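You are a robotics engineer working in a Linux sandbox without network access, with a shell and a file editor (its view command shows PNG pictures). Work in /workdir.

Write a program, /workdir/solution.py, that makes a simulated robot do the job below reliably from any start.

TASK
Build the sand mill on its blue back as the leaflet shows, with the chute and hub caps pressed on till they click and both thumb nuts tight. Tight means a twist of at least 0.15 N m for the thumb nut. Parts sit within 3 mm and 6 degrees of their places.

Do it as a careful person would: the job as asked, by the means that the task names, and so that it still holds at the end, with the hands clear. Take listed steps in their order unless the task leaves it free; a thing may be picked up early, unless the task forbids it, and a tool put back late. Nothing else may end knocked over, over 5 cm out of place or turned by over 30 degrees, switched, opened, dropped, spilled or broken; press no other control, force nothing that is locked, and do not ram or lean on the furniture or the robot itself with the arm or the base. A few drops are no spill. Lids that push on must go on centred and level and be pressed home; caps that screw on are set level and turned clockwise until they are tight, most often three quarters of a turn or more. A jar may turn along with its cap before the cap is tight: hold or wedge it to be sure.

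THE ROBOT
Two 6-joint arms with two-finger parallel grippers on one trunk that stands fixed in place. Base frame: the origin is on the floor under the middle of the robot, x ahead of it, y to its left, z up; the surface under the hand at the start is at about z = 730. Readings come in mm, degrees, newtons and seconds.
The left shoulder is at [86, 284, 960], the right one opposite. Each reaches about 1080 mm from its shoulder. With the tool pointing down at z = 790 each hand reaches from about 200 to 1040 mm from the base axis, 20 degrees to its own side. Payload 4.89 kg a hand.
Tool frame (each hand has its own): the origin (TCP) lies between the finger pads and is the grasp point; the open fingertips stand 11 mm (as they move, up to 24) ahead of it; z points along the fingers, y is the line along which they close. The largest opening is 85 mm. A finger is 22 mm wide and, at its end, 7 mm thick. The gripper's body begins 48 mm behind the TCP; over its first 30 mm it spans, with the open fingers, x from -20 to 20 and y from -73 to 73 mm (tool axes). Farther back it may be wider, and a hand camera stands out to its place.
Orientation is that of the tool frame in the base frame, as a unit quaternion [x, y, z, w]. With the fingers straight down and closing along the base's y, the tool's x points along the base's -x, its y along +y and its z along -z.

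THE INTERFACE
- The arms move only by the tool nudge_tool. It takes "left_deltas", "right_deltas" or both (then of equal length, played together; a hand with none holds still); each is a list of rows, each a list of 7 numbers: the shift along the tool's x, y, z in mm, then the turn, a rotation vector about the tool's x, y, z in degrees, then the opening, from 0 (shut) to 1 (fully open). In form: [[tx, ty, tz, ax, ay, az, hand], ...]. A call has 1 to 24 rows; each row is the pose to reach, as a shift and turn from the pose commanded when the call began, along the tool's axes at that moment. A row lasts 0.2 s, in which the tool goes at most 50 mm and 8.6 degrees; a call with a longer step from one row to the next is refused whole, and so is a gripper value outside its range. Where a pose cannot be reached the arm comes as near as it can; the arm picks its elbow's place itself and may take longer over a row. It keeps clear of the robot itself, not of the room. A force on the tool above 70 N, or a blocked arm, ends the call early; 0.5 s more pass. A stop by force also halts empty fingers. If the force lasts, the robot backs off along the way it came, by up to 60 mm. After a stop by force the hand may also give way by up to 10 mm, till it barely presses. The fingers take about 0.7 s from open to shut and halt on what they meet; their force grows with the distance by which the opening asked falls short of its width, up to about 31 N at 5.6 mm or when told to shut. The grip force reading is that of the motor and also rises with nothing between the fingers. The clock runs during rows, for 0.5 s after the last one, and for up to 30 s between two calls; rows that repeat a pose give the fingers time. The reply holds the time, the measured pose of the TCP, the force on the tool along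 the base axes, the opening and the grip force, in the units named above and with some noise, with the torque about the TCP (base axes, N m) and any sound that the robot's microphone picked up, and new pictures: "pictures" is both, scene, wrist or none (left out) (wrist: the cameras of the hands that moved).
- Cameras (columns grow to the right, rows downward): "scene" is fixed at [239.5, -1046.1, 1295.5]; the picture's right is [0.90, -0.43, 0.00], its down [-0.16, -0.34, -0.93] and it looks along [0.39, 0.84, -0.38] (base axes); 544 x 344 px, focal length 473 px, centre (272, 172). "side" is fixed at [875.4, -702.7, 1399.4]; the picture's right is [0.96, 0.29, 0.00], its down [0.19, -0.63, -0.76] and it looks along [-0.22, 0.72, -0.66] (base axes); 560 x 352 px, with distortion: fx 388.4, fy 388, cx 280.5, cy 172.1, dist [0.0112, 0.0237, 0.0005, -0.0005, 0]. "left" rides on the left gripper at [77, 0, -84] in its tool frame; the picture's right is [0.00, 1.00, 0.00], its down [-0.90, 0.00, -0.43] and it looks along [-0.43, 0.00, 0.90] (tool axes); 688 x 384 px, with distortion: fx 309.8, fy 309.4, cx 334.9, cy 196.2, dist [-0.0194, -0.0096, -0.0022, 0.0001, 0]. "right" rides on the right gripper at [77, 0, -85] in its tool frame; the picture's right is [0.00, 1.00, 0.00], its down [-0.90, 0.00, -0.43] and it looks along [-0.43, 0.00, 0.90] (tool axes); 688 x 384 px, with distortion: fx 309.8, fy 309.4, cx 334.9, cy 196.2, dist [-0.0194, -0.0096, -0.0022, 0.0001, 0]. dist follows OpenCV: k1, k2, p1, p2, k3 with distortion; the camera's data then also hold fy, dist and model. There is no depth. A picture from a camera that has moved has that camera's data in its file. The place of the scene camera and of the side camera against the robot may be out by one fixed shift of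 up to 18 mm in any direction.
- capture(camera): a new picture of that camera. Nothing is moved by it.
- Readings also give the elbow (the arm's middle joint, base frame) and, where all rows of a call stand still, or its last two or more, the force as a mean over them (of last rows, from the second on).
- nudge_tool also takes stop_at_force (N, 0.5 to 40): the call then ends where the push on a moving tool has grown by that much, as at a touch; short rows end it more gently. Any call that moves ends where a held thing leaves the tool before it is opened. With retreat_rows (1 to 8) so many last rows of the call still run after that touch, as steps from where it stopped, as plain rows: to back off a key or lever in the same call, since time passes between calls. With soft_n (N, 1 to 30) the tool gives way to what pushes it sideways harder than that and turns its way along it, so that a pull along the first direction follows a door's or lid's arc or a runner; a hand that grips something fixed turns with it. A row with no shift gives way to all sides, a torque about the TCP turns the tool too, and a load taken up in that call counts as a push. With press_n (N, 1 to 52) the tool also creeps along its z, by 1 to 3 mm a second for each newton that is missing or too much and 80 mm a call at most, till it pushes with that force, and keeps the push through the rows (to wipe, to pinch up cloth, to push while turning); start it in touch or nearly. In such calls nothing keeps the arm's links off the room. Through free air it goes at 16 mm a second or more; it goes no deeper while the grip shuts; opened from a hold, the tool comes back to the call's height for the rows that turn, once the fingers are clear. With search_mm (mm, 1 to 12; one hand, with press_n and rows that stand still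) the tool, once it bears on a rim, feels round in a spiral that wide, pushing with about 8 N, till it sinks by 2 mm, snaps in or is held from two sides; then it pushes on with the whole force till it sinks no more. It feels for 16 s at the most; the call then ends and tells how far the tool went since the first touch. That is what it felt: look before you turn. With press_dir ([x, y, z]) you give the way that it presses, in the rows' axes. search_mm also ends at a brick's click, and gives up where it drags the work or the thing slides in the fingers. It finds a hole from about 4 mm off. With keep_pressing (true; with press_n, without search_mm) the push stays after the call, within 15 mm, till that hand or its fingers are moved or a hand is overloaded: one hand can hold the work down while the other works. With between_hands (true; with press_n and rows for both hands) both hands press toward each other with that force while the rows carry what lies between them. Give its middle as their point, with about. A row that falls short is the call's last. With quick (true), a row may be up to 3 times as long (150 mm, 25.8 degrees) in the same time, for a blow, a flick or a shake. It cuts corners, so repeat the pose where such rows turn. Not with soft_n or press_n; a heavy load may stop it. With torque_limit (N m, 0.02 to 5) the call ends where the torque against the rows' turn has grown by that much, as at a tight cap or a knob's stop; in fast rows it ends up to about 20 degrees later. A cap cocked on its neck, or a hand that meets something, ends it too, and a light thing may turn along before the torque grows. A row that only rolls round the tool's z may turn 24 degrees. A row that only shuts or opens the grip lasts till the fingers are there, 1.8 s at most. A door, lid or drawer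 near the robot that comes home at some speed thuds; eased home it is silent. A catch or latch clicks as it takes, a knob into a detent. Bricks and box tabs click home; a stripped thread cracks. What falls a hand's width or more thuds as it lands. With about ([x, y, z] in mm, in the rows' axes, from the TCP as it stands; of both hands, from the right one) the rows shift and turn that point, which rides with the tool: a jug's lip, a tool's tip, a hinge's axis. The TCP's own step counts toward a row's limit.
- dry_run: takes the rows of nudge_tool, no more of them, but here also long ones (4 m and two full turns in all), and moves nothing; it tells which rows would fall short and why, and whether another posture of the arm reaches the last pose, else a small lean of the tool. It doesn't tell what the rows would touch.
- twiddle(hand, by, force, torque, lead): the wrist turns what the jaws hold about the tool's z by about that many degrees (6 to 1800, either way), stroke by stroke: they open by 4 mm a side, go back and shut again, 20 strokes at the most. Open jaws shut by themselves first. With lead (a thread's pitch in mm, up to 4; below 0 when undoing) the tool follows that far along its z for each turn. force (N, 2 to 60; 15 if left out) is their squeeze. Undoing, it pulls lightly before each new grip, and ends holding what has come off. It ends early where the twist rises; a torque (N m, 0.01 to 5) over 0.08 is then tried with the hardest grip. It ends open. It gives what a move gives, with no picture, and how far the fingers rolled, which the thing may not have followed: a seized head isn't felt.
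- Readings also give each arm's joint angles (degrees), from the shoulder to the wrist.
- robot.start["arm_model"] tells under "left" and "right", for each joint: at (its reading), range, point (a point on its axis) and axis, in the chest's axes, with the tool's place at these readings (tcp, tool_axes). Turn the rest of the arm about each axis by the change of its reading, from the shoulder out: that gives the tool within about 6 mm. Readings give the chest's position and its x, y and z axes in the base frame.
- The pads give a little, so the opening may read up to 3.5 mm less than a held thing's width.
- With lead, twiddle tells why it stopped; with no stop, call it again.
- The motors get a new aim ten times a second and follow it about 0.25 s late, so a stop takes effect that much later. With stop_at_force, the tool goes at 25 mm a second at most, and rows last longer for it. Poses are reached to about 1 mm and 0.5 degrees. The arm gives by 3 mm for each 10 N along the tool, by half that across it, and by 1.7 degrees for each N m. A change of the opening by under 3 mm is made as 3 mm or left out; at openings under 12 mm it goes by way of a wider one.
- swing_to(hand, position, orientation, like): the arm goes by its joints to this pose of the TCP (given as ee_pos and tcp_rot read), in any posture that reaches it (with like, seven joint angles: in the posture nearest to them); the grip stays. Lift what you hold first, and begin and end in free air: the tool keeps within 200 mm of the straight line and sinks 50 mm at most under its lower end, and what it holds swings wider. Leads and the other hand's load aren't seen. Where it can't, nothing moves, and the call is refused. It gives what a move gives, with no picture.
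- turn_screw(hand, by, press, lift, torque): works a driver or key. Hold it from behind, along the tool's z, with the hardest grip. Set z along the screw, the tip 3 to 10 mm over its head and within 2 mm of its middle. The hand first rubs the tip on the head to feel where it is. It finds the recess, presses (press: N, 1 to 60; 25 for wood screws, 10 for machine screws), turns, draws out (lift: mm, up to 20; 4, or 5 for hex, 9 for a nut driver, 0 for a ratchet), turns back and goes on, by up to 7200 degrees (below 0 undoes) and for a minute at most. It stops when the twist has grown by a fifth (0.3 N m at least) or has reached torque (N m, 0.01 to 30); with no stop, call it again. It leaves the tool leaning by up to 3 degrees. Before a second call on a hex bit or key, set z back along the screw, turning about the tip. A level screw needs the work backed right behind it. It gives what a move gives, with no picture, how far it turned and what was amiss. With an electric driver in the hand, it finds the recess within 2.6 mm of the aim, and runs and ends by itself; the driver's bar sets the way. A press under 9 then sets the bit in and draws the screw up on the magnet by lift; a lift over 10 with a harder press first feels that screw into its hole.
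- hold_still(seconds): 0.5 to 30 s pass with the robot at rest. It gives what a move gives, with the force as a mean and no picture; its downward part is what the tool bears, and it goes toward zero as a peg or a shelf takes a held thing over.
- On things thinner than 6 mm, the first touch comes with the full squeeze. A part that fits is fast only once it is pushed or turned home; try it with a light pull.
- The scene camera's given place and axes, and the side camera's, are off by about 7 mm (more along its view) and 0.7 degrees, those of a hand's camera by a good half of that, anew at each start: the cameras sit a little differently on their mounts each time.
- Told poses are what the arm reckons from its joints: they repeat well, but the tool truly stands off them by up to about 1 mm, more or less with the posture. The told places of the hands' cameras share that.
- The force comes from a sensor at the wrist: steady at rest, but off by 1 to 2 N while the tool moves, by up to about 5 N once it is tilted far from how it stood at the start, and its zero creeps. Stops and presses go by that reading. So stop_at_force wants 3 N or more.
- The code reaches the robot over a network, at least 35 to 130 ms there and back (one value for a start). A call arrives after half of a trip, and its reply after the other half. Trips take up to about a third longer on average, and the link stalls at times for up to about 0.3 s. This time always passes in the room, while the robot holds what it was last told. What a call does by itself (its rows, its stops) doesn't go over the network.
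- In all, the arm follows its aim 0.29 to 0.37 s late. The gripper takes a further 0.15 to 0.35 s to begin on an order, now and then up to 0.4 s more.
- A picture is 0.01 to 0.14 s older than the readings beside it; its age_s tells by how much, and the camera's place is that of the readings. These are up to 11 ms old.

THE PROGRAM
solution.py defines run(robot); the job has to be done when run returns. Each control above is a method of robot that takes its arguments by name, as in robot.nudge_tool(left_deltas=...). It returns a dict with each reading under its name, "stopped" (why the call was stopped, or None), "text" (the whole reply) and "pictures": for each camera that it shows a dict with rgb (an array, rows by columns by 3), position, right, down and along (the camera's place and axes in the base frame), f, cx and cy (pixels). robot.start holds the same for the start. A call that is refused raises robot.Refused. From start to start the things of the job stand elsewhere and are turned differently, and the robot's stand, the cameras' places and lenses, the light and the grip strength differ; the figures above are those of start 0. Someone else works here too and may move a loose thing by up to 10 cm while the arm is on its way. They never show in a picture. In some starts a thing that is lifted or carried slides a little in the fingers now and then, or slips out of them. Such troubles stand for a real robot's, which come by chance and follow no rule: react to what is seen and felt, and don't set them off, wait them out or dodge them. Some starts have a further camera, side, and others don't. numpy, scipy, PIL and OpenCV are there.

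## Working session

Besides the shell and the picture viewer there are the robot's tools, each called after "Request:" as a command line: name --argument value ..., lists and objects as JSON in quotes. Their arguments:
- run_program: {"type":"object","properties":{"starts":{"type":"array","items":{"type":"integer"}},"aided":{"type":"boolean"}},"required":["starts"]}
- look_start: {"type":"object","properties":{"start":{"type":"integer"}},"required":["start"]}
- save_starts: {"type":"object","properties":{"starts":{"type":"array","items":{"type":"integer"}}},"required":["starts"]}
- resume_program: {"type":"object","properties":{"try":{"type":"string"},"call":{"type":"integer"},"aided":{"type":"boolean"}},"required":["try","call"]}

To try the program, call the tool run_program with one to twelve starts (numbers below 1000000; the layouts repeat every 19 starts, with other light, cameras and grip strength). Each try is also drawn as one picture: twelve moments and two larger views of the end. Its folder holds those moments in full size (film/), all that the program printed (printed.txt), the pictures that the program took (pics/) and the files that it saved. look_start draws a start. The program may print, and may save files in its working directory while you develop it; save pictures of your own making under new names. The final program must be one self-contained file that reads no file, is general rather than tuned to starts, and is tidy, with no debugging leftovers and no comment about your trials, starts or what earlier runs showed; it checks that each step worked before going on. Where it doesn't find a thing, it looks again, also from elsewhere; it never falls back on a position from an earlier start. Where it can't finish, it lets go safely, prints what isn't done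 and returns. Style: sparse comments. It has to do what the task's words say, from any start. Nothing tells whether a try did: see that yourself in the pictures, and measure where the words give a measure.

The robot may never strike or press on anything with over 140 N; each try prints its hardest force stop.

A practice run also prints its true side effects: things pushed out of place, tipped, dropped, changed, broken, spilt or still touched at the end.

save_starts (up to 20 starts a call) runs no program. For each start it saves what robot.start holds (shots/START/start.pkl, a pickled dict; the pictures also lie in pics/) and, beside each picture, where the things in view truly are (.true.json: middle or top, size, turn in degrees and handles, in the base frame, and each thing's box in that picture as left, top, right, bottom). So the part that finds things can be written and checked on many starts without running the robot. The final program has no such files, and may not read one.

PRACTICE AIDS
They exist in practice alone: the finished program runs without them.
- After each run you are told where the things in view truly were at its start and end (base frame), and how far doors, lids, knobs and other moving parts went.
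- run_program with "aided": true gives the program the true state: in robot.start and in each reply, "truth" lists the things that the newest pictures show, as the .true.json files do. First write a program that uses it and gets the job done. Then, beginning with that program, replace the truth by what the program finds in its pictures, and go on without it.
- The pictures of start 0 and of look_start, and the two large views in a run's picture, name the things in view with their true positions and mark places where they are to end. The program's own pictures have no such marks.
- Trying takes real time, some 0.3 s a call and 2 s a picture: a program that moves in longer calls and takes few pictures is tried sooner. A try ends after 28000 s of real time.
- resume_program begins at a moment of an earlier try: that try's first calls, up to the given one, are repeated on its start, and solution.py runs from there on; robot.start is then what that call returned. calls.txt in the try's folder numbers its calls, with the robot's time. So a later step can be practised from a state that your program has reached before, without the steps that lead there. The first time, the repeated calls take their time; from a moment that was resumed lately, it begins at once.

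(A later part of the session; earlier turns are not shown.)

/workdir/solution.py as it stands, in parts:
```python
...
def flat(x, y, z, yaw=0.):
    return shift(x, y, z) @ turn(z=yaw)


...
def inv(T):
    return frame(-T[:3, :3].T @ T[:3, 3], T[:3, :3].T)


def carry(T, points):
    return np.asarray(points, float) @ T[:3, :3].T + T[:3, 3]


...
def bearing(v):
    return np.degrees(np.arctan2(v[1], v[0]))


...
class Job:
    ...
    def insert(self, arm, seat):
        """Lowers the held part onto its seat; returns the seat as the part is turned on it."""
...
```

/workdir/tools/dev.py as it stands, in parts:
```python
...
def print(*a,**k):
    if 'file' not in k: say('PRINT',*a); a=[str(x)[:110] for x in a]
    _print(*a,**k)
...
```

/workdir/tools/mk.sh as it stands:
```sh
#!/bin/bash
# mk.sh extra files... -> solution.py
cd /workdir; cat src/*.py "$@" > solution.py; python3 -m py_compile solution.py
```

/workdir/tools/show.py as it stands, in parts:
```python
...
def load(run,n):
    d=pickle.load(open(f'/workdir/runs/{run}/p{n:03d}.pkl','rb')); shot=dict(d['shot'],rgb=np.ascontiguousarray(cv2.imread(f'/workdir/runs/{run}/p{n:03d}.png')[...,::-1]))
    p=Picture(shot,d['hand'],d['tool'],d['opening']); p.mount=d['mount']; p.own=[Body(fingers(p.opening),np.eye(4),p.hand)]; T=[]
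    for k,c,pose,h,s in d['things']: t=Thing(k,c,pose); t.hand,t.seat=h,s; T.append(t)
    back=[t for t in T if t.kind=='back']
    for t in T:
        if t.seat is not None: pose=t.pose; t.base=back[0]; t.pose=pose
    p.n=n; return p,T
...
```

```bash
cd /workdir && grep -n "STEP\|PRINT\|!" runs/016_start59/dev.txt | cut -c1-200 | head -30; awk '/STEP 0/,0' runs/016_start59/dev.txt | cut -c1-190 | head -70
```

```text
11:[30 t45 r57] STEP 0 axle None
34:[52 t83 r101] STEP 1 axle None
96:[116 t207 r277] PRINT Trying again: the axle did not go onto its seat.
98:[119 t211 r282] STEP 1 axle None
119:[138 t240 r318] PRINT Trying again: the axle is not on its seat.
121:[140 t243 r320] STEP 1 axle None
134:[153 t267 r350] PRINT Trying again: the left arm was stopped: stopped in row 16 (left hand): the force on the tool changed by as much as was asked; the commanded pose now lies on the row's line, a
136:[156 t271 r355] STEP 1 axle None
204:[211 t361 r473] PRINT Trying again: the axle did not go onto its seat.
206:[214 t365 r476] STEP 1 axle None
228:[233 t392 r503] PRINT Trying again: the axle is not on its seat.
230:[235 t395 r505] STEP 1 axle None
250:[272 t442 r553] PRINT Gave up: the part was not found. Not done: axle, axle, chute, wheel, wheel, wheel, hopper, foot, bar, nut, nut, cap, cap, cap.
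252:[276 t448 r558] PRINT END 14 left; t 448 real 558
[30 t45 r57] STEP 0 axle None
[30 t45 r58]  plan l axle 0.1 lean 0 head 1/-7 0.4s
[30 t45 r58] inspect l stand[674.5 295.1 734.   94.9] [674.5 295.1 788.8   0. ]
[32 t52 r63]   fit shows p17 stand [0.7 1.7 0.  0.  0.  0. ] s0.85  
[32 t52 r63]  = True
[32 t52 r63]  plan l axle 0.1 lean 0 head 1/-7 0.0s
[32 t52 r63] reach_for l stand[672.8 295.6 734.   94.9] [672.8 295.6 788.8 180. ] 22
[35 t56 r67]   fit shows p18 stand [-0.1 -0.2  0.   0.   0.   0. ] s0.78  
[36 t59 r69]  = True
[41 t67 r81]   ~inhand p19 steel axle [-0.3  0.2 29.2] tilt 0 believed [ 0.  0. 29.] 0
[41 t67 r81]  held p19 [-0.2  0.2 -0.1 -0.4  0.3 -0. ] s0.59/85  w6.1
[41 t67 r81]  fit fit_back p19 back [-0.1  0.2  0.   0.   0.   0. ] s0.95/579
[44 t72 r89]   ~inhand p20 steel axle [ 0.5  0.2 28.6] tilt 1 believed [-0.2  0.2 28.9] 0
[44 t72 r89]  fit line_up p20 back [ 0.1  0.   0.   0.   0.  -0. ] s0.94/527 axle [-0.3  0.   0.1  0.5  0.1  0. ] s0.55/85
[47 t76 r94]   ~inhand p21 steel axle [ 0.2 -0.  29.2] tilt 1 believed [-0.5  0.  28.8] 0
[47 t76 r94]  fit line_up p21 back [0.2 0.5 0.  0.  0.  0. ] s0.94/465 axle [-0.1  0.   0.   0.1  0.1  0. ] s0.47/70
[47 t76 r95]  held p21 [ 0.3 -0.1  0.   0.1  0.5 -0. ] s0.47/85  w6.1
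[47 t76 r95]  let_go at [11.7 38.2  6.4  0.5 -0.2 30. ]
[49 t80 r98] confirm l axle[725.6  58.  734.2  69.7]
[52 t83 r101]    ~true p22 steel axle [725.0, 57.0, 761.0] yaw -111.0 tilt 0 [735.0, 787.0]
[52 t83 r101]   fit fit_back p22 back [ 0.  -0.6  0.   0.   0.  -0. ] s0.94/866 axle s1.00/68
[52 t83 r101]   fit confirm p22 axle [ 0.4 -0.1 -0.  -0.2 -0.3 -0. ] s0.97  seat error [ 0.5 -0.  -0.1 -0.4 -0.1  0. ]
[52 t83 r101]  = True
[52 t83 r101] STEP 1 axle None
[52 t83 r101]  plan l axle 0.1 lean 0 head -3/-4 0.0s
[52 t83 r101] inspect l stand[670.2 344.9 734.   94.9] [670.2 344.9 788.8   0. ]
[54 t86 r105]   fit shows p23 stand [0.6 0.9 0.  0.  0.  0. ] s0.84  
[54 t86 r105]  = True
[54 t86 r105]  plan l axle 0.1 lean 0 head -3/-4 0.0s
[54 t86 r105] reach_for l stand[669.2 345.5 734.   94.9] [669.2 345.5 788.8  22.6] 22
[57 t90 r109]   fit shows p24 stand [0.3 0.2 0.  0.  0.  0. ] s0.83  
[58 t93 r111]  = True
[63 t101 r124]   ~inhand p25 steel axle [-0.6 -0.5 28.6] tilt 0 believed [ 0.  0. 29.] 0
[63 t101 r124]  held p25 [-0.2  0.   0.2 -0.2 -1.6  0. ] s0.46/85  w6.1
[63 t101 r124]  fit fit_back p25 back [-0.3 -0.   0.   0.   0.   0. ] s0.94/509 axle s0.82/68
[66 t106 r131]   ~inhand p26 steel axle [-0.5 -0.7 28.4] tilt 2 believed [-0.2  0.  29.2] 0
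[66 t106 r131]  fit line_up p26 back [0.2 0.2 0.  0.  0.  0. ] s0.87/391 axle [-0.  -0.2 -0.  -0.6  0.   0. ] s0.52/85 axle s0.99/68
[69 t110 r137]   ~inhand p27 steel axle [-0.6  0.2 28.8] tilt 2 believed [-0.2  0.  29.3] 0
[69 t110 r137]  fit line_up p27 back [ 0.2 -0.1  0.   0.   0.   0.1] s0.85/356 axle [ 0.   0.1  0.   0.  -0.1  0. ] s0.49/70 axle s0.99/68
[69 t110 r137]  held p27 [ 2.5 -0.2 -4.  -0.2 -7.6 -0.1] s0.57/72  w6.1
[72 t114 r142]   ~inhand p28 steel axle [-0.2 -0.2 28.7] tilt 10 believed [ 2.4 -0.2 25.3] 0
[72 t114 r142]  fit line_up p28 back [-0.1  0.1  0.   0.   0.  -0.1] s0.88/381 axle [ 0.2 -0.   0.  -0.1 -0.2  0.2] s0.53/75 axle s0.74/68
[75 t117 r147]   ~inhand p29 steel axle [-0.5  0.1 28.4] tilt 10 believed [ 2.4 -0.2 25.3] 0
[75 t117 r147]  fit line_up p29 back [-0.5  1.1  0.   0.   0.  -0. ] s0.91/369 axle [-0.   0.1  0.   0.   0.  -0. ] s0.49/65 axle s0.68/68
[75 t117 r147]  held p29 [ 0.3 -0.   0.   0.1  0.6  0. ] s0.54/72  w6.1
[75 t117 r147] feel
[79 t136 r178]   ~true p30 sand mill back [738.0, 22.0, 762.0] yaw 39.0 tilt 0 [730.0, 794.0]
[79 t136 r178]   ~inhand p30 steel axle [-1.3 -0.4 27.9] tilt 7 believed [ 2.8 -0.2 25.3] 0
[79 t136 r178]   ~true p30 steel axle [723.0, 59.0, 761.0] yaw -111.0 tilt 0 [735.0, 787.0]
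[79 t136 r178]  fit line_up p30 back [-0.2  1.2  0.   0.   0.  -0.8] s0.86/363 axle [ 0.   0.1 -0.  -0.1  0.1 -0. ] s0.56/62 axle s0.37/68
[82 t139 r182]   ~inhand p31 steel axle [-0.5 -0.7 28.2] tilt 7 believed [ 3.  -0.2 25.3] 0
[82 t139 r182]  fit line_up p31 back [ 0.2  0.6  0.   0.   0.  -0.1] s0.94/385 axle [-0.  -0.  -0.  -0.2  0.1 -0. ] s0.52/73 axle s0.71/68
[85 t142 r186]   ~inhand p32 steel axle [-0.6 -0.3 28.1] tilt 7 believed [ 3.1 -0.2 25.3] 0
[85 t142 r186]  fit line_up p32 back [-0.3 -0.1  0.   0.   0.  -0. ] s0.90/379 axle [ 0.3  1.4  0.1  0.6 -0.2  0.1] s0.65/68 axle s0.63/68
[88 t145 r191]   ~inhand p33 steel axle [-0.9 -0.3 28.6] tilt 6 believed [ 4.2 -0.3 25.4] 0
[88 t145 r191]  fit line_up p33 back [ 0.2  0.   0.   0.   0.  -0.1] s0.92/381 axle [ 0.5  1.6  0.1  1.  -0.4  0.1] s0.64/66 axle s0.59/68
[90 t146 r193]   ~inhand p34 steel axle [-0.6 -0.1 28.4] tilt 5 believed [ 5.4 -0.3 25.5] 0
[90 t146 r193]  fit line_up p34 back [0.1 0.3 0.  0.  0.  0. ] s0.89/383 axle [ 0.4  1.4  0.1  0.8 -0.3  0.1] s0.75/65 axle s0.56/68
[93 t149 r197]   ~inhand p35 steel axle [-0.5 -0.2 28.1] tilt 5 believed [ 6.5 -0.3 25.6] 0
[93 t149 r197]  fit line_up p35 back [-0.1 -0.7  0.   0.   0.   0.2] s0.92/379 axle [ 0.4  1.2  0.1  0.7 -0.4  0.2] s0.70/66 axle s0.69/68
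[93 t149 r197] feel
[97 t169 r225]   ~true p36 sand mill back [730.0, 29.0, 762.0] yaw 39.0 tilt 0 [730.0, 794.0]
[97 t169 r225]   ~inhand p36 steel axle [ 1.5 -0.6 27.2] tilt 24 believed [ 7.4 -0.4 25.6] 1
[97 t169 r225]   ~true p36 steel axle [715.0, 67.0, 761.0] yaw -112.0 tilt 0 [735.0, 787.0]
[97 t169 r225]  fit line_up p36 back [-2.3  0.9  0.   0.   0.  -0.5] s0.55/385 axle [ 0.3  0.1 -0.  -0.1 -0.3  0.2] s0.55/69 axle s0.18/68
[97 t169 r225]  fit fit_back p36 back [-2.4  1.1  0.   0.   0.  -0.6] s0.59/386 axle s0.26/68
[100 t172 r230]   ~inhand p37 steel axle [ 1.8  0.3 27.1] tilt 24 believed [ 7.6 -0.3 25.6] 0
[100 t172 r230]  fit line_up p37 back [-0.1  0.3  0.   0.   0.   0. ] s0.57/384 axle [ 0.1 -0.1 -0.1 -0.6  0.   0.1] s0.57/70 axle s0.10/68
[100 t172 r230]  fit fit_back p37 back [-0.1  2.5  0.   0.   0.   0.1] s0.57/374 axle s0.15/68
[103 t175 r234]   ~inhand p38 steel axle [ 1.9  0.1 26.9] tilt 24 believed [ 7.7 -0.2 25.7] 0
```

```bash
cd /workdir && awk '/STEP 10/,0' runs/016_start61/dev.txt | cut -c1-170 | grep -v "plan\|~inhand" | sed -n 1,110p
```

```text
[282 t467 r519] STEP 10 nut yellow
[282 t467 r519] inspect r nut[ 767.1 -217.8  734.    31.9] [ 767.1 -217.8  761.4  -76. ]
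[284 t472 r523]   fit shows p85 nut [-0.1 -0.1  0.   0.   0.   0. ] s0.74 l0.77 
[284 t472 r523]  = True
[284 t472 r523] reach_for r nut[ 767.  -218.   734.    31.9] [ 767.  -218.   761.4 -114. ] 38
[287 t477 r527]   fit shows p86 nut [-0.3 -0.   0.   0.   0.  -0.2] s0.69 l0.77 
[288 t480 r529]  = True
[293 t488 r539]  held p87 [-0.2  0.1  0.1  0.2  1.2 -0. ] s0.68/131 l0.79 w25.2
[293 t488 r539]  fit fit_back p87 back [-0.3  0.9  0.   0.   0.   0.1] s0.71/349 chute s0.93/194 hopper s0.95/246 foot s0.89/172 bar s0.92/238 axle s0.17/5 axle s0.00/0 a
[296 t492 r545]  fit line_up p88 back [ 0.1 -0.3  0.   0.   0.  -0.1] s0.67/349 nut [-0.  -0.  -0.  -0.1  0.2  0. ] s0.68/131 chute s0.97/160 hopper s0.94/238 foot s0.76/
[299 t496 r552]  fit line_up p89 back [0.2 0.1 0.  0.  0.  0.1] s0.65/350 nut [-0.1  0.   0.   0.2  0.6 -0. ] s0.74/131 chute s0.97/134 hopper s0.93/217 foot s0.74/167 ba
[299 t496 r552]  let_go at [-31.   88.   57.5   0.5   0.6 -15.2]
[301 t500 r556] confirm r nut[682.9 123.1 787.5  24.2]
[303 t501 r559]    ~true p90 thumb nut [683.0, 123.0, 795.0] yaw 81.0 tilt 0 [788.0, 803.0]
[303 t501 r559]   fit fit_back p90 back [ 0.1 -0.   0.   0.   0.  -0.1] s0.85/434 chute s0.92/207 hopper s0.89/346 foot s0.84/154 bar s0.89/517 nut s0.75/131 axle s0.50/1
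[303 t501 r559]   fit confirm p90 nut [-0.3  0.   0.3  0.1  0.6 -0. ] s0.73 l0.77 seat error [-0.4 -0.   0.5  0.1  0.6 -0. ]
[303 t501 r559]  = True
[303 t501 r559] tighten nut[682.6 123.  788.1  24.1]
[306 t509 r566]   fit fit_back p91 back [ 0.9 -0.4  0.   0.   0.   0.3] s0.99/181 chute s0.86/225 hopper s0.89/308 foot s0.55/49 bar s0.87/855 nut s0.72/131 axle s0.54/13
[308 t511 r568]   fit find_nut p92 back [-0.1  0.   0.   0.   0.   0. ] s0.99/177 chute s0.87/225 hopper s0.89/302 foot s0.60/58 bar s0.85/828 nut s0.72/131 axle s0.46/13
[311 t522 r598]   press 8 330 -> z812.8 j6 164.8 F[-1.4 -2.   7.7] Tz 0.02 w25.9 
[317 t536 r634]   press 8 330 -> z812.9 j6 165.1 F[-1.4 -1.6  7.5] Tz 0.03 w26.5 
[323 t552 r676]   press 8 330 -> z812.6 j6 165.0 F[-1.2 -1.5  7.8] Tz 0.03 w26.5 
[329 t568 r741]   press 8 330 -> z812.6 j6 164.9 F[-1.4 -1.2  7.4] Tz 0.03 w25.9 
[335 t582 r803]   press 8 330 -> z812.4 j6 165.0 F[-1.3 -1.3  7.2] Tz 0.03 w25.6 
[343 t605 r907]   press 8 330 -> z812.2 j6 165.2 F[-1.5 -1.1  7.5] Tz 0.02 w25.2 
[350 t623 r969]   press 8 330 -> z812.5 j6 27.0 F[ 0.2 -0.4  1. ] Tz -0.11 w25.2 stopped in row 8 (right hand): the torque grew by 
[350 t623 r969]  nip_up r nut[683.5 123.2 787.8  24.3] 0.00
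[351 t624 r977]    press 11 5 -> z812.3 j6 31.4 F[-2.3 -2.  11.8] Tz 0.06 w25.2 
[352 t624 r978]     ~true p93 cross bar [761.0, 62.0, 782.0] yaw 39.0 tilt 0 [776.0, 788.0]
[352 t624 r978]     ~true p93 thumb nut [684.0, 124.0, 789.0] yaw 72.0 tilt 0 [782.0, 797.0]
[352 t624 r979]    fit nip_up p93 back [-0.9  0.4  0.   0.   0.  -0.5] s0.67/335 chute s0.94/82 hopper s0.88/208 foot s0.93/68 bar s0.77/279 nut s0.93/83 axle s0.00/0 axl
[353 t627 r989]    press 11 5 -> z812.2 j6 36.7 F[-1.9 -1.8 11.4] Tz 0.09 w25.2 
[354 t627 r990]     ~true p94 steel axle [749.0, 112.0, 761.0] yaw -110.0 tilt 0 [735.0, 787.0]
[354 t627 r991]    fit nip_up p94 back [ 0.2  0.1  0.   0.   0.  -0.2] s0.73/259 chute s0.95/66 hopper s0.81/223 foot s0.00/0 bar s0.81/262 nut s0.89/84 axle s0.00/0 axle
[355 t629 r1001]    press 11 5 -> z812.1 j6 41.5 F[-1.7 -1.9 10.8] Tz 0.13 w25.2 
[356 t629 r1003]    fit nip_up p95 back [0.6 0.  0.  0.  0.  0. ] s0.92/218 chute s0.90/30 hopper s0.74/244 foot s0.00/0 bar s0.82/329 nut s0.89/84 axle s0.00/0 axle s0.0
[357 t631 r1013]    press 11 5 -> z812.0 j6 46.4 F[-0.1  0.3 10.4] Tz 0.15 w25.2 
[358 t631 r1016]    fit nip_up p96 back [-0.  -0.   0.   0.   0.  -0.2] s0.94/203 chute s0.33/4 hopper s0.72/247 foot s0.00/0 bar s0.85/334 nut s0.88/86 axle s0.00/0 axle
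[359 t633 r1026]    press 11 5 -> z811.8 j6 51.4 F[-0.2 -0.  10.5] Tz 0.17 w25.2 
[360 t633 r1028]     ~true p97 mill foot [831.0, -12.0, 755.0] yaw 38.0 tilt 0 [735.0, 776.0]
[360 t633 r1029]    fit nip_up p97 back [-1.1 -0.3  0.   0.   0.  -0.6] s0.96/189 chute s0.00/0 hopper s0.74/274 foot s0.00/0 bar s0.81/321 nut s0.85/91 axle s0.00/0 axle
[361 t635 r1039]    press 11 5 -> z811.7 j6 56.5 F[-0.4 -0.8 10.6] Tz 0.19 w25.2 
[362 t635 r1041]     ~true p98 sand mill back [761.0, 71.0, 762.0] yaw 36.0 tilt 0 [730.0, 794.0]
[362 t635 r1041]     ~true p98 cross bar [758.0, 58.0, 782.0] yaw 36.0 tilt 0 [776.0, 788.0]
[362 t635 r1041]     ~true p98 steel axle [748.0, 108.0, 761.0] yaw -114.0 tilt 0 [735.0, 787.0]
[362 t635 r1041]     ~true p98 red paddle wheel [748.0, 109.0, 758.0] yaw 85.0 tilt 0 [743.0, 773.0]
[362 t635 r1041]     ~true p98 steel axle [758.0, 51.0, 761.0] yaw -114.0 tilt 0 [735.0, 787.0]
[362 t635 r1041]     ~true p98 yellow paddle wheel [758.0, 52.0, 758.0] yaw -144.0 tilt 0 [743.0, 773.0]
[362 t635 r1041]     ~true p98 steel axle [809.0, 24.0, 761.0] yaw -114.0 tilt 0 [735.0, 787.0]
[362 t635 r1041]     ~true p98 green paddle wheel [809.0, 25.0, 758.0] yaw -144.0 tilt 0 [743.0, 773.0]
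[362 t635 r1041]     ~true p98 mill foot [825.0, -18.0, 755.0] yaw 36.0 tilt 0 [735.0, 776.0]
[362 t635 r1041]     ~true p98 sand chute [713.0, 80.0, 752.0] yaw 35.0 tilt 0 [735.0, 769.0]
[362 t635 r1041]    fit nip_up p98 back [-3.9 -1.5  0.   0.   0.  -2.5] s0.95/150 chute s0.00/0 hopper s0.74/288 foot s0.00/0 bar s0.87/297 nut s0.89/89 axle s0.00/0 axle
[363 t638 r1051]    press 11 5 -> z811.6 j6 61.4 F[-0.1 -0.6 10.5] Tz 0.17 w25.2 
[364 t638 r1053]     ~true p99 sand mill back [757.0, 66.0, 762.0] yaw 32.0 tilt 0 [730.0, 794.0]
[364 t638 r1053]     ~true p99 cross bar [753.0, 54.0, 782.0] yaw 32.0 tilt 0 [776.0, 788.0]
[364 t638 r1053]     ~true p99 steel axle [747.0, 105.0, 761.0] yaw -118.0 tilt 0 [735.0, 787.0]
[364 t638 r1053]     ~true p99 red paddle wheel [746.0, 105.0, 758.0] yaw 81.0 tilt 0 [743.0, 773.0]
[364 t638 r1053]     ~true p99 steel axle [753.0, 47.0, 761.0] yaw -118.0 tilt 0 [735.0, 787.0]
[364 t638 r1053]     ~true p99 yellow paddle wheel [752.0, 48.0, 758.0] yaw -148.0 tilt 0 [743.0, 773.0]
[364 t638 r1053]     ~true p99 steel axle [802.0, 17.0, 761.0] yaw -118.0 tilt 0 [735.0, 787.0]
[364 t638 r1053]     ~true p99 green paddle wheel [802.0, 17.0, 758.0] yaw -148.0 tilt 0 [743.0, 773.0]
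[364 t638 r1053]     ~true p99 sand hopper [706.0, 149.0, 755.0] yaw 32.0 tilt 0 [735.0, 776.0]
[364 t638 r1053]     ~true p99 mill foot [814.0, -27.0, 755.0] yaw 32.0 tilt 0 [735.0, 776.0]
[364 t638 r1053]     ~true p99 sand chute [710.0, 79.0, 752.0] yaw 31.0 tilt 0 [735.0, 769.0]
[364 t638 r1053]    fit nip_up p99 back [-5.6 -1.5  0.   0.   0.  -3.9] s0.95/132 chute s0.33/4 hopper s0.73/288 foot s0.00/0 bar s0.88/291 nut s0.83/92 axle s0.00/0 axle
[365 t640 r1063]    press 11 5 -> z811.5 j6 66.1 F[-0.2 -0.4 11.1] Tz 0.16 w25.2 
[366 t640 r1065]     ~true p100 sand mill back [753.0, 61.0, 762.0] yaw 28.0 tilt 0 [730.0, 794.0]
[366 t640 r1065]     ~true p100 cross bar [748.0, 49.0, 782.0] yaw 28.0 tilt 0 [776.0, 788.0]
[366 t640 r1065]     ~true p100 steel axle [745.0, 100.0, 761.0] yaw -121.0 tilt 0 [735.0, 787.0]
[366 t640 r1065]     ~true p100 red paddle wheel [745.0, 101.0, 758.0] yaw 77.0 tilt 0 [743.0, 773.0]
[366 t640 r1065]     ~true p100 steel axle [747.0, 42.0, 761.0] yaw -122.0 tilt 0 [735.0, 787.0]
[366 t640 r1065]     ~true p100 yellow paddle wheel [747.0, 43.0, 758.0] yaw -152.0 tilt 0 [743.0, 773.0]
[366 t640 r1065]     ~true p100 steel axle [795.0, 9.0, 761.0] yaw -122.0 tilt 0 [735.0, 787.0]
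[366 t640 r1065]     ~true p100 green paddle wheel [794.0, 9.0, 758.0] yaw -152.0 tilt 0 [743.0, 773.0]
[366 t640 r1065]     ~true p100 sand hopper [708.0, 147.0, 755.0] yaw 28.0 tilt 0 [735.0, 776.0]
[366 t640 r1065]     ~true p100 mill foot [804.0, -36.0, 755.0] yaw 28.0 tilt 0 [735.0, 776.0]
[366 t640 r1065]     ~true p100 sand chute [707.0, 77.0, 752.0] yaw 27.0 tilt 0 [735.0, 769.0]
[366 t640 r1065]    fit nip_up p100 back [-6.3 -2.   0.   0.   0.  -3.8] s0.98/127 chute s0.33/5 hopper s0.70/299 foot s0.00/0 bar s0.91/286 nut s0.84/93 axle s0.00/0 axl
[366 t640 r1065]   = 0.19
[372 t649 r1085]   fit fit_back p101 back [-0.  -0.7  0.   0.   0.  -0.1] s0.98/190 chute s0.83/207 hopper s0.91/267 foot s0.82/68 bar s0.86/948 nut s0.75/131 axle s0.00/
[374 t651 r1088]   fit find_nut p102 back [ 0.4 -0.3  0.   0.   0.   0. ] s0.98/186 chute s0.84/202 hopper s0.82/284 foot s0.59/63 bar s0.72/907 nut s0.41/131 axle s0.00/
[377 t657 r1101]   press 8 330 -> z813.8 j6 -158.0 F[ 0.  -0.5  1.1] Tz -0.1 w25.9 stopped in row 3 (right hand): the torque grew by 
[377 t657 r1101]  nip_up r nut[684.8 123.9 786.   12.6] 0.00
[378 t658 r1109]    press 11 5 -> z813.3 j6 -153.5 F[-2.5 -2.3 11.6] Tz 0.04 w25.2 
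[379 t658 r1111]     ~true p103 sand mill back [751.0, 59.0, 762.0] yaw 26.0 tilt 0 [730.0, 794.0]
[379 t658 r1111]     ~true p103 cross bar [746.0, 47.0, 782.0] yaw 26.0 tilt 0 [776.0, 788.0]
[379 t658 r1111]     ~true p103 red paddle wheel [744.0, 99.0, 758.0] yaw 76.0 tilt 0 [743.0, 773.0]
[379 t658 r1111]     ~true p103 steel axle [745.0, 41.0, 761.0] yaw -123.0 tilt 0 [735.0, 787.0]
[379 t658 r1111]     ~true p103 yellow paddle wheel [745.0, 41.0, 758.0] yaw -154.0 tilt 0 [743.0, 773.0]
[379 t658 r1111]     ~true p103 steel axle [791.0, 6.0, 761.0] yaw -123.0 tilt 0 [735.0, 787.0]
[379 t658 r1111]     ~true p103 green paddle wheel [791.0, 6.0, 758.0] yaw -154.0 tilt 0 [743.0, 773.0]
[379 t658 r1111]     ~true p103 mill foot [800.0, -39.0, 755.0] yaw 26.0 tilt 0 [735.0, 776.0]
[379 t658 r1111]    fit nip_up p103 back [-1.8 -0.4  0.   0.   0.  -1.2] s0.98/170 chute s0.81/216 hopper s0.87/289 foot s0.70/23 bar s0.83/739 nut s0.79/100 axle s0.00/0
[380 t660 r1120]    press 11 5 -> z812.9 j6 -149.0 F[ 0.8 -1.6 10.2] Tz 0.17 w25.2 
[381 t660 r1122]     ~true p104 cross bar [744.0, 46.0, 782.0] yaw 25.0 tilt 0 [776.0, 788.0]
[381 t660 r1122]     ~true p104 steel axle [744.0, 98.0, 761.0] yaw -124.0 tilt 0 [735.0, 787.0]
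[381 t660 r1122]     ~true p104 steel axle [743.0, 40.0, 761.0] yaw -125.0 tilt 0 [735.0, 787.0]
[381 t660 r1122]     ~true p104 yellow paddle wheel [743.0, 40.0, 758.0] yaw -155.0 tilt 0 [743.0, 773.0]
[381 t660 r1122]     ~true p104 steel axle [789.0, 4.0, 761.0] yaw -124.0 tilt 0 [735.0, 787.0]
[381 t660 r1122]     ~true p104 green paddle wheel [788.0, 4.0, 758.0] yaw -155.0 tilt 0 [743.0, 773.0]
[381 t660 r1122]     ~true p104 mill foot [796.0, -41.0, 755.0] yaw 25.0 tilt 0 [735.0, 776.0]
[381 t660 r1122]     ~true p104 sand chute [705.0, 76.0, 752.0] yaw 24.0 tilt 0 [735.0, 769.0]
[381 t660 r1123]    fit nip_up p104 back [-1.5 -0.3  0.   0.   0.  -1. ] s0.99/167 chute s0.87/226 hopper s0.91/288 foot s0.67/21 bar s0.82/719 nut s0.83/99 axle s0.00/0 
[382 t663 r1133]    press 11 5 -> z812.8 j6 -144.0 F[-0.8 -1.2 11.3] Tz 0.16 w25.2 
[383 t663 r1135]     ~true p105 sand mill back [746.0, 55.0, 762.0] yaw 22.0 tilt 0 [730.0, 794.0]
[383 t663 r1135]     ~true p105 cross bar [740.0, 43.0, 782.0] yaw 22.0 tilt 0 [776.0, 788.0]
[383 t663 r1135]     ~true p105 steel axle [742.0, 94.0, 761.0] yaw -127.0 tilt 0 [735.0, 787.0]
[383 t663 r1135]     ~true p105 red paddle wheel [742.0, 95.0, 758.0] yaw 71.0 tilt 0 [743.0, 773.0]
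```

```bash
cd /workdir && sed -n '/^30[0-9] /,/^33[0-9] /p' runs/016_start61/calls_dev.txt | cut -c1-230 | head -34
```

```text
300 t498.0 r 3r [0.  0.  0.  0.  0.  0.  0.4]  -> [682.3, 122.8, 815.0] F[0.3, -0.2, 0.3] T[0.03, 0.04, 0.02] w38.3 j6 22.7 
301 t499.6 r 4r [ -0.6   0.2 -25.    0.    0.   -0.    0.4]  -> [682.3, 122.5, 840.0] F[0.3, -0.7, -0.7] T[0.1, 0.03, 0.0] w38.3 j6 22.7 
302 t501.4 r 2r [ -0.6   0.2 -25.   -0.    0.   -0.    1. ]  -> [682.4, 122.8, 865.2] F[0.2, -0.6, -0.2] T[0.09, 0.03, 0.0] w85.1 j6 22.7 
304 t506.5 r 18r [   0.2    0.    19.5   -1.1    0.9 -140.8    0.4]  -> [682.9, 122.8, 844.7] F[0.2, -0.5, 0.3] T[0.08, 0.04, 0.01] w37.6 j6 -118.0 
305 t508.7 r 7r [ -0.2  -0.1   6.   -0.   -0.2 -46.9   0.4]  -> [682.8, 122.7, 839.5] F[0.4, -0.5, 0.5] T[0.06, 0.07, 0.01] w37.6 j6 -164.9 
307 t510.9 r 4r [ 0.9  0.   7.4 -0.1 -0.1 -0.   0.4] {'stop_at_force': 5} -> [683.4, 123.4, 831.9] F[0.5, -0.4, 0.3] T[0.06, 0.08, 0.02] w37.6 j6 -164.9 
309 t513.4 r 7r [ 0.   0.  18.  -0.1 -0.  -0.1  0.4] {'stop_at_force': 5} -> [683.5, 123.5, 813.8] F[0.3, -0.7, 0.3] T[0.1, 0.03, -0.01] w37.6 j6 -165.3 
310 t515.4 r 3r [0. 0. 0. 0. 0. 0. 0.]  -> [683.6, 123.4, 813.9] F[0.4, -0.5, 0.7] T[0.04, 0.03, 0.01] w25.9 j6 -165.3 
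311 t521.5 r 16r [  0.   0.   0.  -0.  -0. -30.   0.] {'press_n': 8, 'torque_limit': 0.09} -> [684.0, 124.0, 812.8] F[-1.4, -2.0, 7.7] T[0.08, 0.01, 0.02] w25.9 j6 164.8 
312 t522.9 r 3r [-0. -0. -4. -0.  0. -0.  0.]  -> [683.6, 123.7, 812.9] F[-0.1, -0.6, 0.4] T[0.09, -0.01, 0.01] w25.9 j6 164.8 
313 t524.7 r 3r [0.  0.  0.  0.  0.  0.  0.4]  -> [683.6, 123.6, 812.9] F[-0.2, -0.6, 0.0] T[0.09, -0.04, 0.01] w38.0 j6 164.8 
314 t528.7 r 16r [ 0.   0.   0.   0.   0.  30.2  0.4]  -> [683.5, 123.3, 812.0] F[0.4, 0.2, -0.2] T[-0.04, 0.06, 0.02] w38.0 j6 -165.1 
315 t530.1 r 3r [-0.   0.1 -1.2  0.   0.1 -0.   0.4] {'stop_at_force': 5} -> [683.5, 123.6, 813.9] F[0.4, -0.2, 0.3] T[0.04, 0.06, 0.01] w38.0 j6 -165.0 
316 t531.9 r 3r [0. 0. 0. 0. 0. 0. 0.]  -> [683.5, 123.6, 813.9] F[0.4, -0.3, 0.1] T[0.05, 0.07, 0.0] w26.5 j6 -165.0 
317 t536.2 r 16r [  0.   0.   0.  -0.  -0. -30.   0.] {'press_n': 8, 'torque_limit': 0.09} -> [683.6, 123.9, 812.9] F[-1.4, -1.6, 7.5] T[-0.01, 0.08, 0.03] w26.5 j6 165.1 
318 t537.4 r 2r [-0.   0.  -3.9  0.   0.   0.   0. ]  -> [683.7, 123.9, 813.0] F[0.4, -0.3, 0.1] T[0.05, 0.05, 0.02] w26.5 j6 165.1 
319 t539.2 r 3r [0.  0.  0.  0.  0.  0.  0.4]  -> [683.7, 123.9, 813.0] F[0.3, -0.4, -0.1] T[0.04, 0.04, 0.01] w38.3 j6 165.1 
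320 t543.2 r 16r [ 0.   0.   0.   0.   0.  29.9  0.4]  -> [683.3, 123.4, 812.5] F[0.6, -0.5, 0.1] T[0.09, 0.08, 0.02] w38.3 j6 -165.2 
321 t544.6 r 3r [-0.   0.2 -1.   0.1  0.   0.1  0.4] {'stop_at_force': 5} -> [683.4, 123.2, 813.8] F[0.2, -0.5, 0.1] T[0.08, 0.03, 0.0] w38.3 j6 -165.2 
322 t546.6 r 3r [0. 0. 0. 0. 0. 0. 0.]  -> [683.4, 123.3, 813.8] F[0.2, -0.4, 0.5] T[0.09, 0.05, 0.01] w26.5 j6 -165.2 
323 t551.8 r 16r [  0.   0.   0.  -0.  -0. -30.   0.] {'press_n': 8, 'torque_limit': 0.09} -> [683.7, 123.3, 812.6] F[-1.2, -1.5, 7.8] T[0.04, 0.1, 0.03] w26.5 j6 165.0 
324 t553.2 r 3r [-0.   0.  -4.1  0.  -0.   0.   0. ]  -> [683.8, 123.3, 812.7] F[0.4, -0.1, 0.3] T[0.05, 0.01, 0.01] w26.5 j6 164.9 
325 t555.0 r 3r [0.  0.  0.  0.  0.  0.  0.4]  -> [683.8, 123.3, 812.7] F[0.3, -0.5, 0.2] T[0.08, 0.03, 0.01] w38.3 j6 164.9 
326 t559.0 r 16r [ 0.   0.   0.   0.   0.  30.1  0.4]  -> [684.0, 123.2, 812.0] F[0.3, -0.4, 0.1] T[0.06, 0.05, 0.0] w38.3 j6 -165.0 
327 t560.4 r 3r [-0.1 -0.  -1.3  0.   0.  -0.1  0.4] {'stop_at_force': 5} -> [684.1, 123.3, 813.7] F[0.5, -0.4, -0.2] T[0.05, 0.08, 0.0] w38.3 j6 -164.9 
328 t562.4 r 3r [0. 0. 0. 0. 0. 0. 0.]  -> [684.1, 123.3, 813.7] F[0.5, -0.3, -0.1] T[0.06, 0.1, 0.01] w25.9 j6 -164.9 
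329 t567.6 r 16r [  0.   0.   0.  -0.  -0. -30.   0.] {'press_n': 8, 'torque_limit': 0.09} -> [684.3, 123.3, 812.6] F[-1.4, -1.2, 7.4] T[0.0, 0.09, 0.03] w25.9 j6 164.9 
330 t568.8 r 2r [-0.   0.  -3.8 -0.   0.   0.   0. ]  -> [683.9, 122.9, 812.6] F[-0.3, -0.7, 2.9] T[0.09, 0.03, 0.01] w25.9 j6 164.9 
```

```bash
cd /workdir && grep -rh "would meet" runs/016_start64/calls_dev.txt runs/016_start64/dev.txt | cut -c1-520 | head -3; grep -rl "dry_run" runs/*/calls.txt tools/*.py | head; grep -rh -A3 "dry" runs/00[1-9]*/printed.txt | cut -c1-300 | head -20; python3 - <<'E'
import pickle,numpy as np
s=pickle.load(open('/workdir/runs/016_start61/first.pkl','rb'))
m=s['arm_model']['left']
for k,v in m.items(): print(k,v)
E
```

```text
146 t260.6 l 14r [  78.7 -444.   -21.9   -3.4  -36.9   -7.6    1. ]  -> [825.8, -194.3, 846.6] F[-0.3, 0.4, 0.6] T[-0.08, 0.06, -0.07] w85.1 j6 26.2 left hand out of reach, approached as far as the arm can: row 12 (row 12: the arm would meet the other arm; short by 28.0 mm and 2.0 degrees)
148 t269.4 l 3r [ 12.5 -59.9 -14.6   0.6  -4.9  -1.4   0.4]  -> [825.2, -195.3, 847.2] F[-0.6, -0.1, 0.9] T[-0.03, 0.04, -0.02] w30.0 j6 26.3 left hand out of reach, approached as far as the arm can: row 1 (row 1: the arm would meet the other arm; short by 30.0 mm and 2.0 degrees)
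149 t270.3 l 17r [ 35.1 -59.8  13.3   0.5  -5.   -1.6   0.4] {'stop_at_force': 5} -> [824.8, -196.4, 847.1] F[-0.7, 0.1, 0.6] T[-0.06, 0.01, -0.05] w30.4 j6 26.4 left hand out of reach, approached as far as the arm can: row 1 (row 1: the arm would meet the other arm; short by 4.0 mm and 0.0 degrees)
runs/005_start0/calls.txt
tools/explore1.py
at [-7.63, 18.8, 0.0, 82.5, 101.26, 89.89, -7.67]
range [[-170.0, 170.0], [-95.0, 112.0], [0.0, 0.0], [2.0, 164.0], [-66.0, 273.0], [-170.0, 170.0], [-175.0, 175.0]]
point [[60.0, 420.0, 0.0], [78.3, 283.2, 0.0], [78.3, 283.2, 0.0], [196.7, 431.2, 402.3], [577.7, 482.3, 325.6], [594.5, 356.4, 325.6], [693.6, 369.5, 225.5]]
axis [[0.0, 0.0, -1.0], [-0.1327, 0.9912, 0.0], [0.0, 0.0, 0.0], [-0.1327, 0.9912, 0.0], [0.1327, -0.9912, 0.0], [0.9912, 0.1327, -0.0007], [0.0004, 0.002, 1.0]]
slides [False, False, False, False, False, False, False]
tcp [693.5, 369.2, 83.5]
tool_axes [[-1.0, 0.0008, 0.0004], [0.0008, 1.0, -0.002], [-0.0004, -0.002, -1.0]]
```

```bash
cd /workdir && ls runs/016_start61 | grep -v "^p[0-9]" | head -40; ls runs/016_start61/film; cat tab.txt | cut -c1-250 | head -30
```

```text
calls.txt
calls_dev.txt
ck115.pkl
ck141.pkl
ck164.pkl
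ck186.pkl
ck208.pkl
ck231.pkl
ck260.pkl
ck282.pkl
ck388.pkl
ck486.pkl
ck49.pkl
ck511.pkl
ck537.pkl
ck71.pkl
ck93.pkl
dev.txt
film
film.png
first.pkl
pics
printed.txt
solution.py
truth.txt
00_0s.png
01_38s.png
02_80s.png
03_120s.png
04_175s.png
05_249s.png
06_311s.png
07_431s.png
08_599s.png
09_738s.png
10_864s.png
11_1000s.png
START 0 [654.1, 395.2, 1038.0] [725.6, -300.9, 973.9] ['scene', 'right', 'left', 'side'] (384, 688, 3) 309.8 [-0.0, -0.0, 960.1]
    cross bar [748.0, -209.0, 748.0] [67.0, 218.0, 12.0] -88.0 2 [741.0, 755.0] {}
    green paddle wheel [770.0, 302.0, 749.0] [52.0, 52.0, 30.0] -159.0 0 [734.0, 764.0] {}
    hub cap [689.0, 257.0, 740.0] [22.0, 22.0, 12.0] -56.0 0 [734.0, 746.0] {}
    hub cap [770.0, 368.0, 740.0] [22.0, 22.0, 12.0] 41.0 0 [734.0, 746.0] {}
    hub cap [789.0, 214.0, 740.0] [22.0, 22.0, 12.0] 76.0 0 [734.0, 746.0] {}
    mill foot [764.0, -327.0, 754.0] [112.0, 21.0, 41.0] -88.0 0 [734.0, 775.0] {}
    red paddle wheel [866.0, 279.0, 749.0] [52.0, 52.0, 30.0] 28.0 0 [734.0, 764.0] {}
    sand chute [702.0, -367.0, 751.0] [22.0, 33.0, 34.0] -88.0 0 [734.0, 768.0] {}
    sand hopper [980.0, -258.0, 750.0] [76.0, 50.0, 41.0] -105.0 0 [730.0, 771.0] {}
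    sand mill back [760.0, 83.0, 762.0] [120.0, 240.0, 64.0] -91.0 0 [730.0, 794.0] {}
    steel axle [677.0, 289.0, 760.0] [6.0, 6.0, 52.0] -90.0 0 [734.0, 786.0] {}
    steel axle [677.0, 339.0, 760.0] [6.0, 6.0, 52.0] -90.0 0 [734.0, 786.0] {}
    steel axle [677.0, 389.0, 760.0] [6.0, 6.0, 52.0] -90.0 0 [734.0, 786.0] {}
    thumb nut [657.0, -358.0, 741.0] [26.0, 25.0, 15.0] -88.0 0 [734.0, 749.0] {}
    thumb nut [699.0, -279.0, 741.0] [26.0, 25.0, 15.0] -121.0 0 [734.0, 749.0] {}
    yellow paddle wheel [850.0, 390.0, 749.0] [52.0, 52.0, 30.0] -73.0 0 [734.0, 764.0] {}
START 1 [545.0, 274.1, 1031.6] [548.0, -116.7, 1021.9] ['scene', 'right', 'left', 'side'] (384, 688, 3) 309.8 [-0.1, 0.0, 960.1]
    cross bar [761.0, -145.0, 748.0] [67.0, 218.0, 12.0] -73.0 2 [741.0, 755.0] {}
    green paddle wheel [841.0, 365.0, 749.0] [52.0, 52.0, 30.0] -179.0 0 [734.0, 764.0] {}
    hub cap [717.0, 291.0, 740.0] [22.0, 22.0, 12.0] 81.0 0 [734.0, 746.0] {}
    hub cap [766.0, 439.0, 740.0] [22.0, 22.0, 12.0] 136.0 0 [734.0, 746.0] {}
    hub cap [775.0, 262.0, 740.0] [22.0, 22.0, 12.0] -161.0 0 [734.0, 746.0] {}
    mill foot [807.0, -255.0, 754.0] [112.0, 21.0, 41.0] -73.0 0 [734.0, 775.0] {}
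    red paddle wheel [843.0, 291.0, 749.0] [52.0, 52.0, 30.0] -90.0 0 [734.0, 764.0] {}
    sand chute [757.0, -310.0, 751.0] [22.0, 33.0, 34.0] -73.0 0 [734.0, 768.0] {}
    sand hopper [883.0, -204.0, 754.0] [76.0, 50.0, 41.0] 113.0 0 [734.0, 775.0] {}
    sand mill back [732.0, 129.0, 762.0] [120.0, 240.0, 64.0] 73.0 0 [730.0, 794.0] {}
    steel axle [673.0, 341.0, 760.0] [6.0, 6.0, 52.0] -90.0 0 [734.0, 786.0] {}
    steel axle [673.0, 391.0, 760.0] [6.0, 6.0, 52.0] -90.0 0 [734.0, 786.0] {}
```

View /workdir/runs/016_start61/film/08_599s.png

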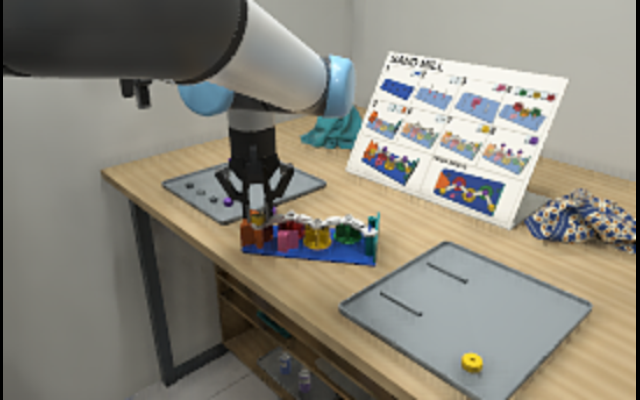

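```bash
cd /workdir && grep -n -i "dry" tools/explore1.py; grep -i -B1 -A4 "dry" runs/005_start0/calls.txt | cut -c1-400 | head -12; grep -i -h "short\|reach" runs/005_start0/printed.txt | cut -c1-400 | head; awk '{print $1,$3,$0}' runs/016_start64/calls_dev.txt | grep " r " | awk '$2=="r"' | tail -2 | cut -c1-200; sed -n 1,200p runs/016_start64/calls_dev.txt | awk '$1<147 && $3=="r"' | tail -1 | cut -c1-200
```

```text
28:    print(robot.dry_run(right_deltas=[[-50,0,0,0,0,0,1],[-250,0,0,0,0,0,1]]))
49 69.9 s capture
50 70.0 s dry_run
51 74.4 s nudge_tool
52 76.9 s nudge_tool
53 78.8 s nudge_tool
54 80.3 s nudge_tool
{'stopped': None, 'text': 'right hand would fall short: row 2 (row 2: joint 3 at its end (1 is at the shoulder); short by 186.0 mm and 0.0 degrees; no clear posture reaches the last pose from here)', 'right hand would fall short': 'row 2 (row 2: joint 3 at its end (1 is at the shoulder); short by 186.0 mm and 0.0 degrees; no clear posture reaches the last pose from here)', 'pictures': {}}
445 r 445 t1254.3 r 2r [ 0.  0.  0. -0. -0. -0.  1.]  -> [574.0, -256.6, 979.7] F[-0.5, 0.5, -0.3] T[-0.02, -0.01, 0.0] w85.1 j6 -14.2 
447 r 447 t1260.3 r 2r [-0.5 -0.7 -0.4  0.1 -0.1 -0.1  1. ]  -> [575.2, -257.1, 979.7] F[-0.1, 0.6, -0.3] T[-0.05, 0.02, 0.0] w85.1 j6 -14.2 
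64 t107.7 r 13r [ 341.1  -78.1 -199.4    1.2   15.9    8.6    1. ]  -> [574.0, -256.9, 979.6] F[-0.1, 0.1, 0.0] T[0.01, -0.02, 0.0] w85.1 j6 -14.2 
```

```bash
cd /workdir && cat tools/data.py | head -60; tools/mk.sh; cat > /tmp/cov.py <<'E'
import sys,pickle,re,ast,numpy as np
sys.path.insert(0,'/workdir')
from solution import *
np.set_printoptions(suppress=True,linewidth=200,precision=0)
L={}
for line in open('/workdir/tab.txt'):
    if line.startswith('START'): cur=L[int(line.split()[1])]=[]
    else:
        m=re.match(r'\s+(.*?) (\[.*?\]) (\[.*?\]) (\S+) (\S+)',line); cur.append((m[1],np.array(ast.literal_eval(m[2])),float(m[4])))
pickle.dump(L,open('/workdir/v/layouts.pkl','wb'))
for k,things in L.items():
    back=[t for t in things if 'back' in t[0]][0]
    O=flat(*back[1][:2],730,bearing(back[1]))
    P=np.array([carry(inv(O),t[1]) for t in things if 'back' not in t[0]])
    l,r=P[P[:,1]>0],P[P[:,1]<0]
    print(k,len(things),back[1][:2],back[2],'L',l[:,0].min().round(),l[:,0].max().round(),l[:,1].min().round(),l[:,1].max().round(),'R',r[:,0].min().round(),r[:,0].max().round(),r[:,1].max().round(),r[:,1].min().round())
E
python3 /tmp/cov.py
```

```text
import sys,pickle,json,glob; sys.path.insert(0,'/workdir'); sys.path.insert(0,'/workdir/tools')
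import numpy as np, cv2
np.set_printoptions(suppress=True,linewidth=220,precision=2)
src=''.join(open(f).read() for f in sorted(glob.glob('/workdir/src/*.py')))
exec(compile(src,'src','exec'))
OFF={'sand mill back':('back',0,0),'cross bar':('bar',10,9),'sand chute':('chute',-3.3,8.2),'sand hopper':('hopper',0,-9),'mill foot':('foot',0,3.5),'thumb nut':('nut',0,0),'hub cap':('cap',0,0),'steel axle':('axle',0,0),'wheel':('wheel',0,0)}
def true_bodies(T):
    out=[]
    for t in T:
        k=OFF.get(t['name'],OFF['wheel'] if 'paddle' in t['name'] else None)
        if k:
            b=Body(SHAPES[k[0]],flat(*t['centre'][:2],t['foot_top_z'][0]+(k[0]=='bar'),t['yaw'])@shift(k[1],k[2])); b.kind=k[0]; b.name=t['name']
            b.label=t['name'].split()[0] if k[0]=='wheel' else k[0]; out.append(b)
    return out
def things(s):
    out=[]
    for f in glob.glob(f'/workdir/shots/{s%19}/pics/*.true.json'):
        for t in json.load(open(f))['things']:
            if not any(t['name']==u['name'] and norm(np.subtract(t['centre'],u['centre']))<3 for u in out): out.append(t)
    return out
def pics_of(replies):
    out=[]; mounts={}
    for o in replies:
        for h,shot in (o.get('pictures') or {}).items():
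            if h in HANDS:
                tool=frame(o[h+'_ee_pos'],Rotation.from_quat(o[h+'_tcp_rot']).as_matrix())
                p=Picture(shot,h,tool,o[h+'_gripper_width']); p.mount=mounts.setdefault(h,inv(tool)@p.told)
                p.own=[Body(fingers(p.opening),np.eye(4),h)]
            else: p=Picture(shot)
            p.name=h; out.append(p)
    return out
def start_pics(s): return pics_of([pickle.load(open(f'/workdir/shots/{s}/start.pkl','rb'))])
def run_pics(run): return pics_of([o for n,k,o in pickle.load(open(f'/workdir/runs/{run}/log.pkl','rb'))])
def draw(p,bodies,s=1):
    im=cv2.resize(p.rgb[...,::-1],None,fx=s,fy=s,interpolation=cv2.INTER_CUBIC)
    for b in bodies:
        t=Trace(p,b,list(bodies)+p.own,2)
        if not len(t.uv): continue
        for u,h in zip((t.uv+.5)*s-.5,t.hits()): cv2.circle(im,tuple(np.round(u*16).astype(int)),8,(0,255,0) if h else (0,0,255),-1,cv2.LINE_AA,4)
    return im
def tile(ims,cols):
    ims=list(ims); ims+=[np.zeros_like(ims[0])]*(-len(ims)%cols)
    return np.vstack([np.hstack(ims[i:i+cols]) for i in range(0,len(ims),cols)])
def calibrated(run):
    s=int(run.split('start')[1]); ps=[p for p in run_pics(run) if p.hand]; B=true_bodies(things(s))
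    back=Thing('back','blue',[b for b in B if b.kind=='back'][0].pose)
    for h in HANDS:
        mine=[p for p in ps if p.hand==h]
        if len(mine)<3: ps=[p for p in ps if p.hand!=h]; continue
        refine(mine[-4:],{back:freedom([5,5,.1,.05,.05,3])},[],((16,8),(12,6))+WIDE,mount=freedom([4,4,10,.5,.5,.5]))
        for p in mine: p.mount=mine[-1].mount
    return ps,B,back
RUNS=['013_start19','013_start20','013_start22','013_start23','013_start26','013_start31']
0 16 [760.  83.] -91.0 L -60.0 127.0 127.0 313.0 R -150.0 182.0 -289.0 -441.0
1 16 [732. 129.] 73.0 L -21.0 166.0 124.0 318.0 R -97.0 91.0 -275.0 -437.0
2 16 [741.  20.] 40.0 L -65.0 130.0 217.0 416.0 R -50.0 130.0 -217.0 -365.0
3 16 [592. 550.] 148.0 L -146.0 41.0 132.0 347.0 R -113.0 80.0 -156.0 -436.0
4 16 [823.  50.] 69.0 L -82.0 184.0 172.0 454.0 R -141.0 39.0 -201.0 -354.0
5 16 [787.  55.] 120.0 L -102.0 98.0 159.0 356.0 R -158.0 21.0 -258.0 -405.0
6 16 [769.  95.] 109.0 L -73.0 279.0 161.0 389.0 R -151.0 29.0 -234.0 -387.0
7 16 [907. 136.] 101.0 L -107.0 195.0 130.0 371.0 R -201.0 -17.0 -103.0 -396.0
8 16 [900. 147.] 111.0 L -86.0 101.0 160.0 360.0 R -190.0 -10.0 -231.0 -376.0
9 16 [749.  53.] 66.0 L -59.0 136.0 145.0 434.0 R -129.0 57.0 -208.0 -363.0
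10 16 [825. -21.] -16.0 L -161.0 17.0 171.0 362.0 R -143.0 37.0 -225.0 -384.0
11 16 [744. -26.] -133.0 L -84.0 136.0 175.0 393.0 R -63.0 215.0 -215.0 -372.0
12 16 [919.  71.] 69.0 L -131.0 41.0 140.0 398.0 R -183.0 -3.0 -204.0 -357.0
13 16 [950. -38.] -7.0 L -172.0 -0.0 181.0 406.0 R -168.0 -8.0 -206.0 -444.0
14 16 [806. -37.] 109.0 L -73.0 107.0 184.0 408.0 R -74.0 118.0 -204.0 -361.0
15 16 [819. -17.] -139.0 L -153.0 148.0 169.0 358.0 R -149.0 31.0 -242.0 -385.0
16 16 [833.  56.] -111.0 L -91.0 233.0 135.0 415.0 R -115.0 75.0 -200.0 -360.0
17 16 [862.  86.] 84.0 L -58.0 151.0 158.0 412.0 R -125.0 64.0 -188.0 -340.0
18 16 [799.  45.] -58.0 L -52.0 153.0 169.0 389.0 R -100.0 80.0 -238.0 -389.0
```

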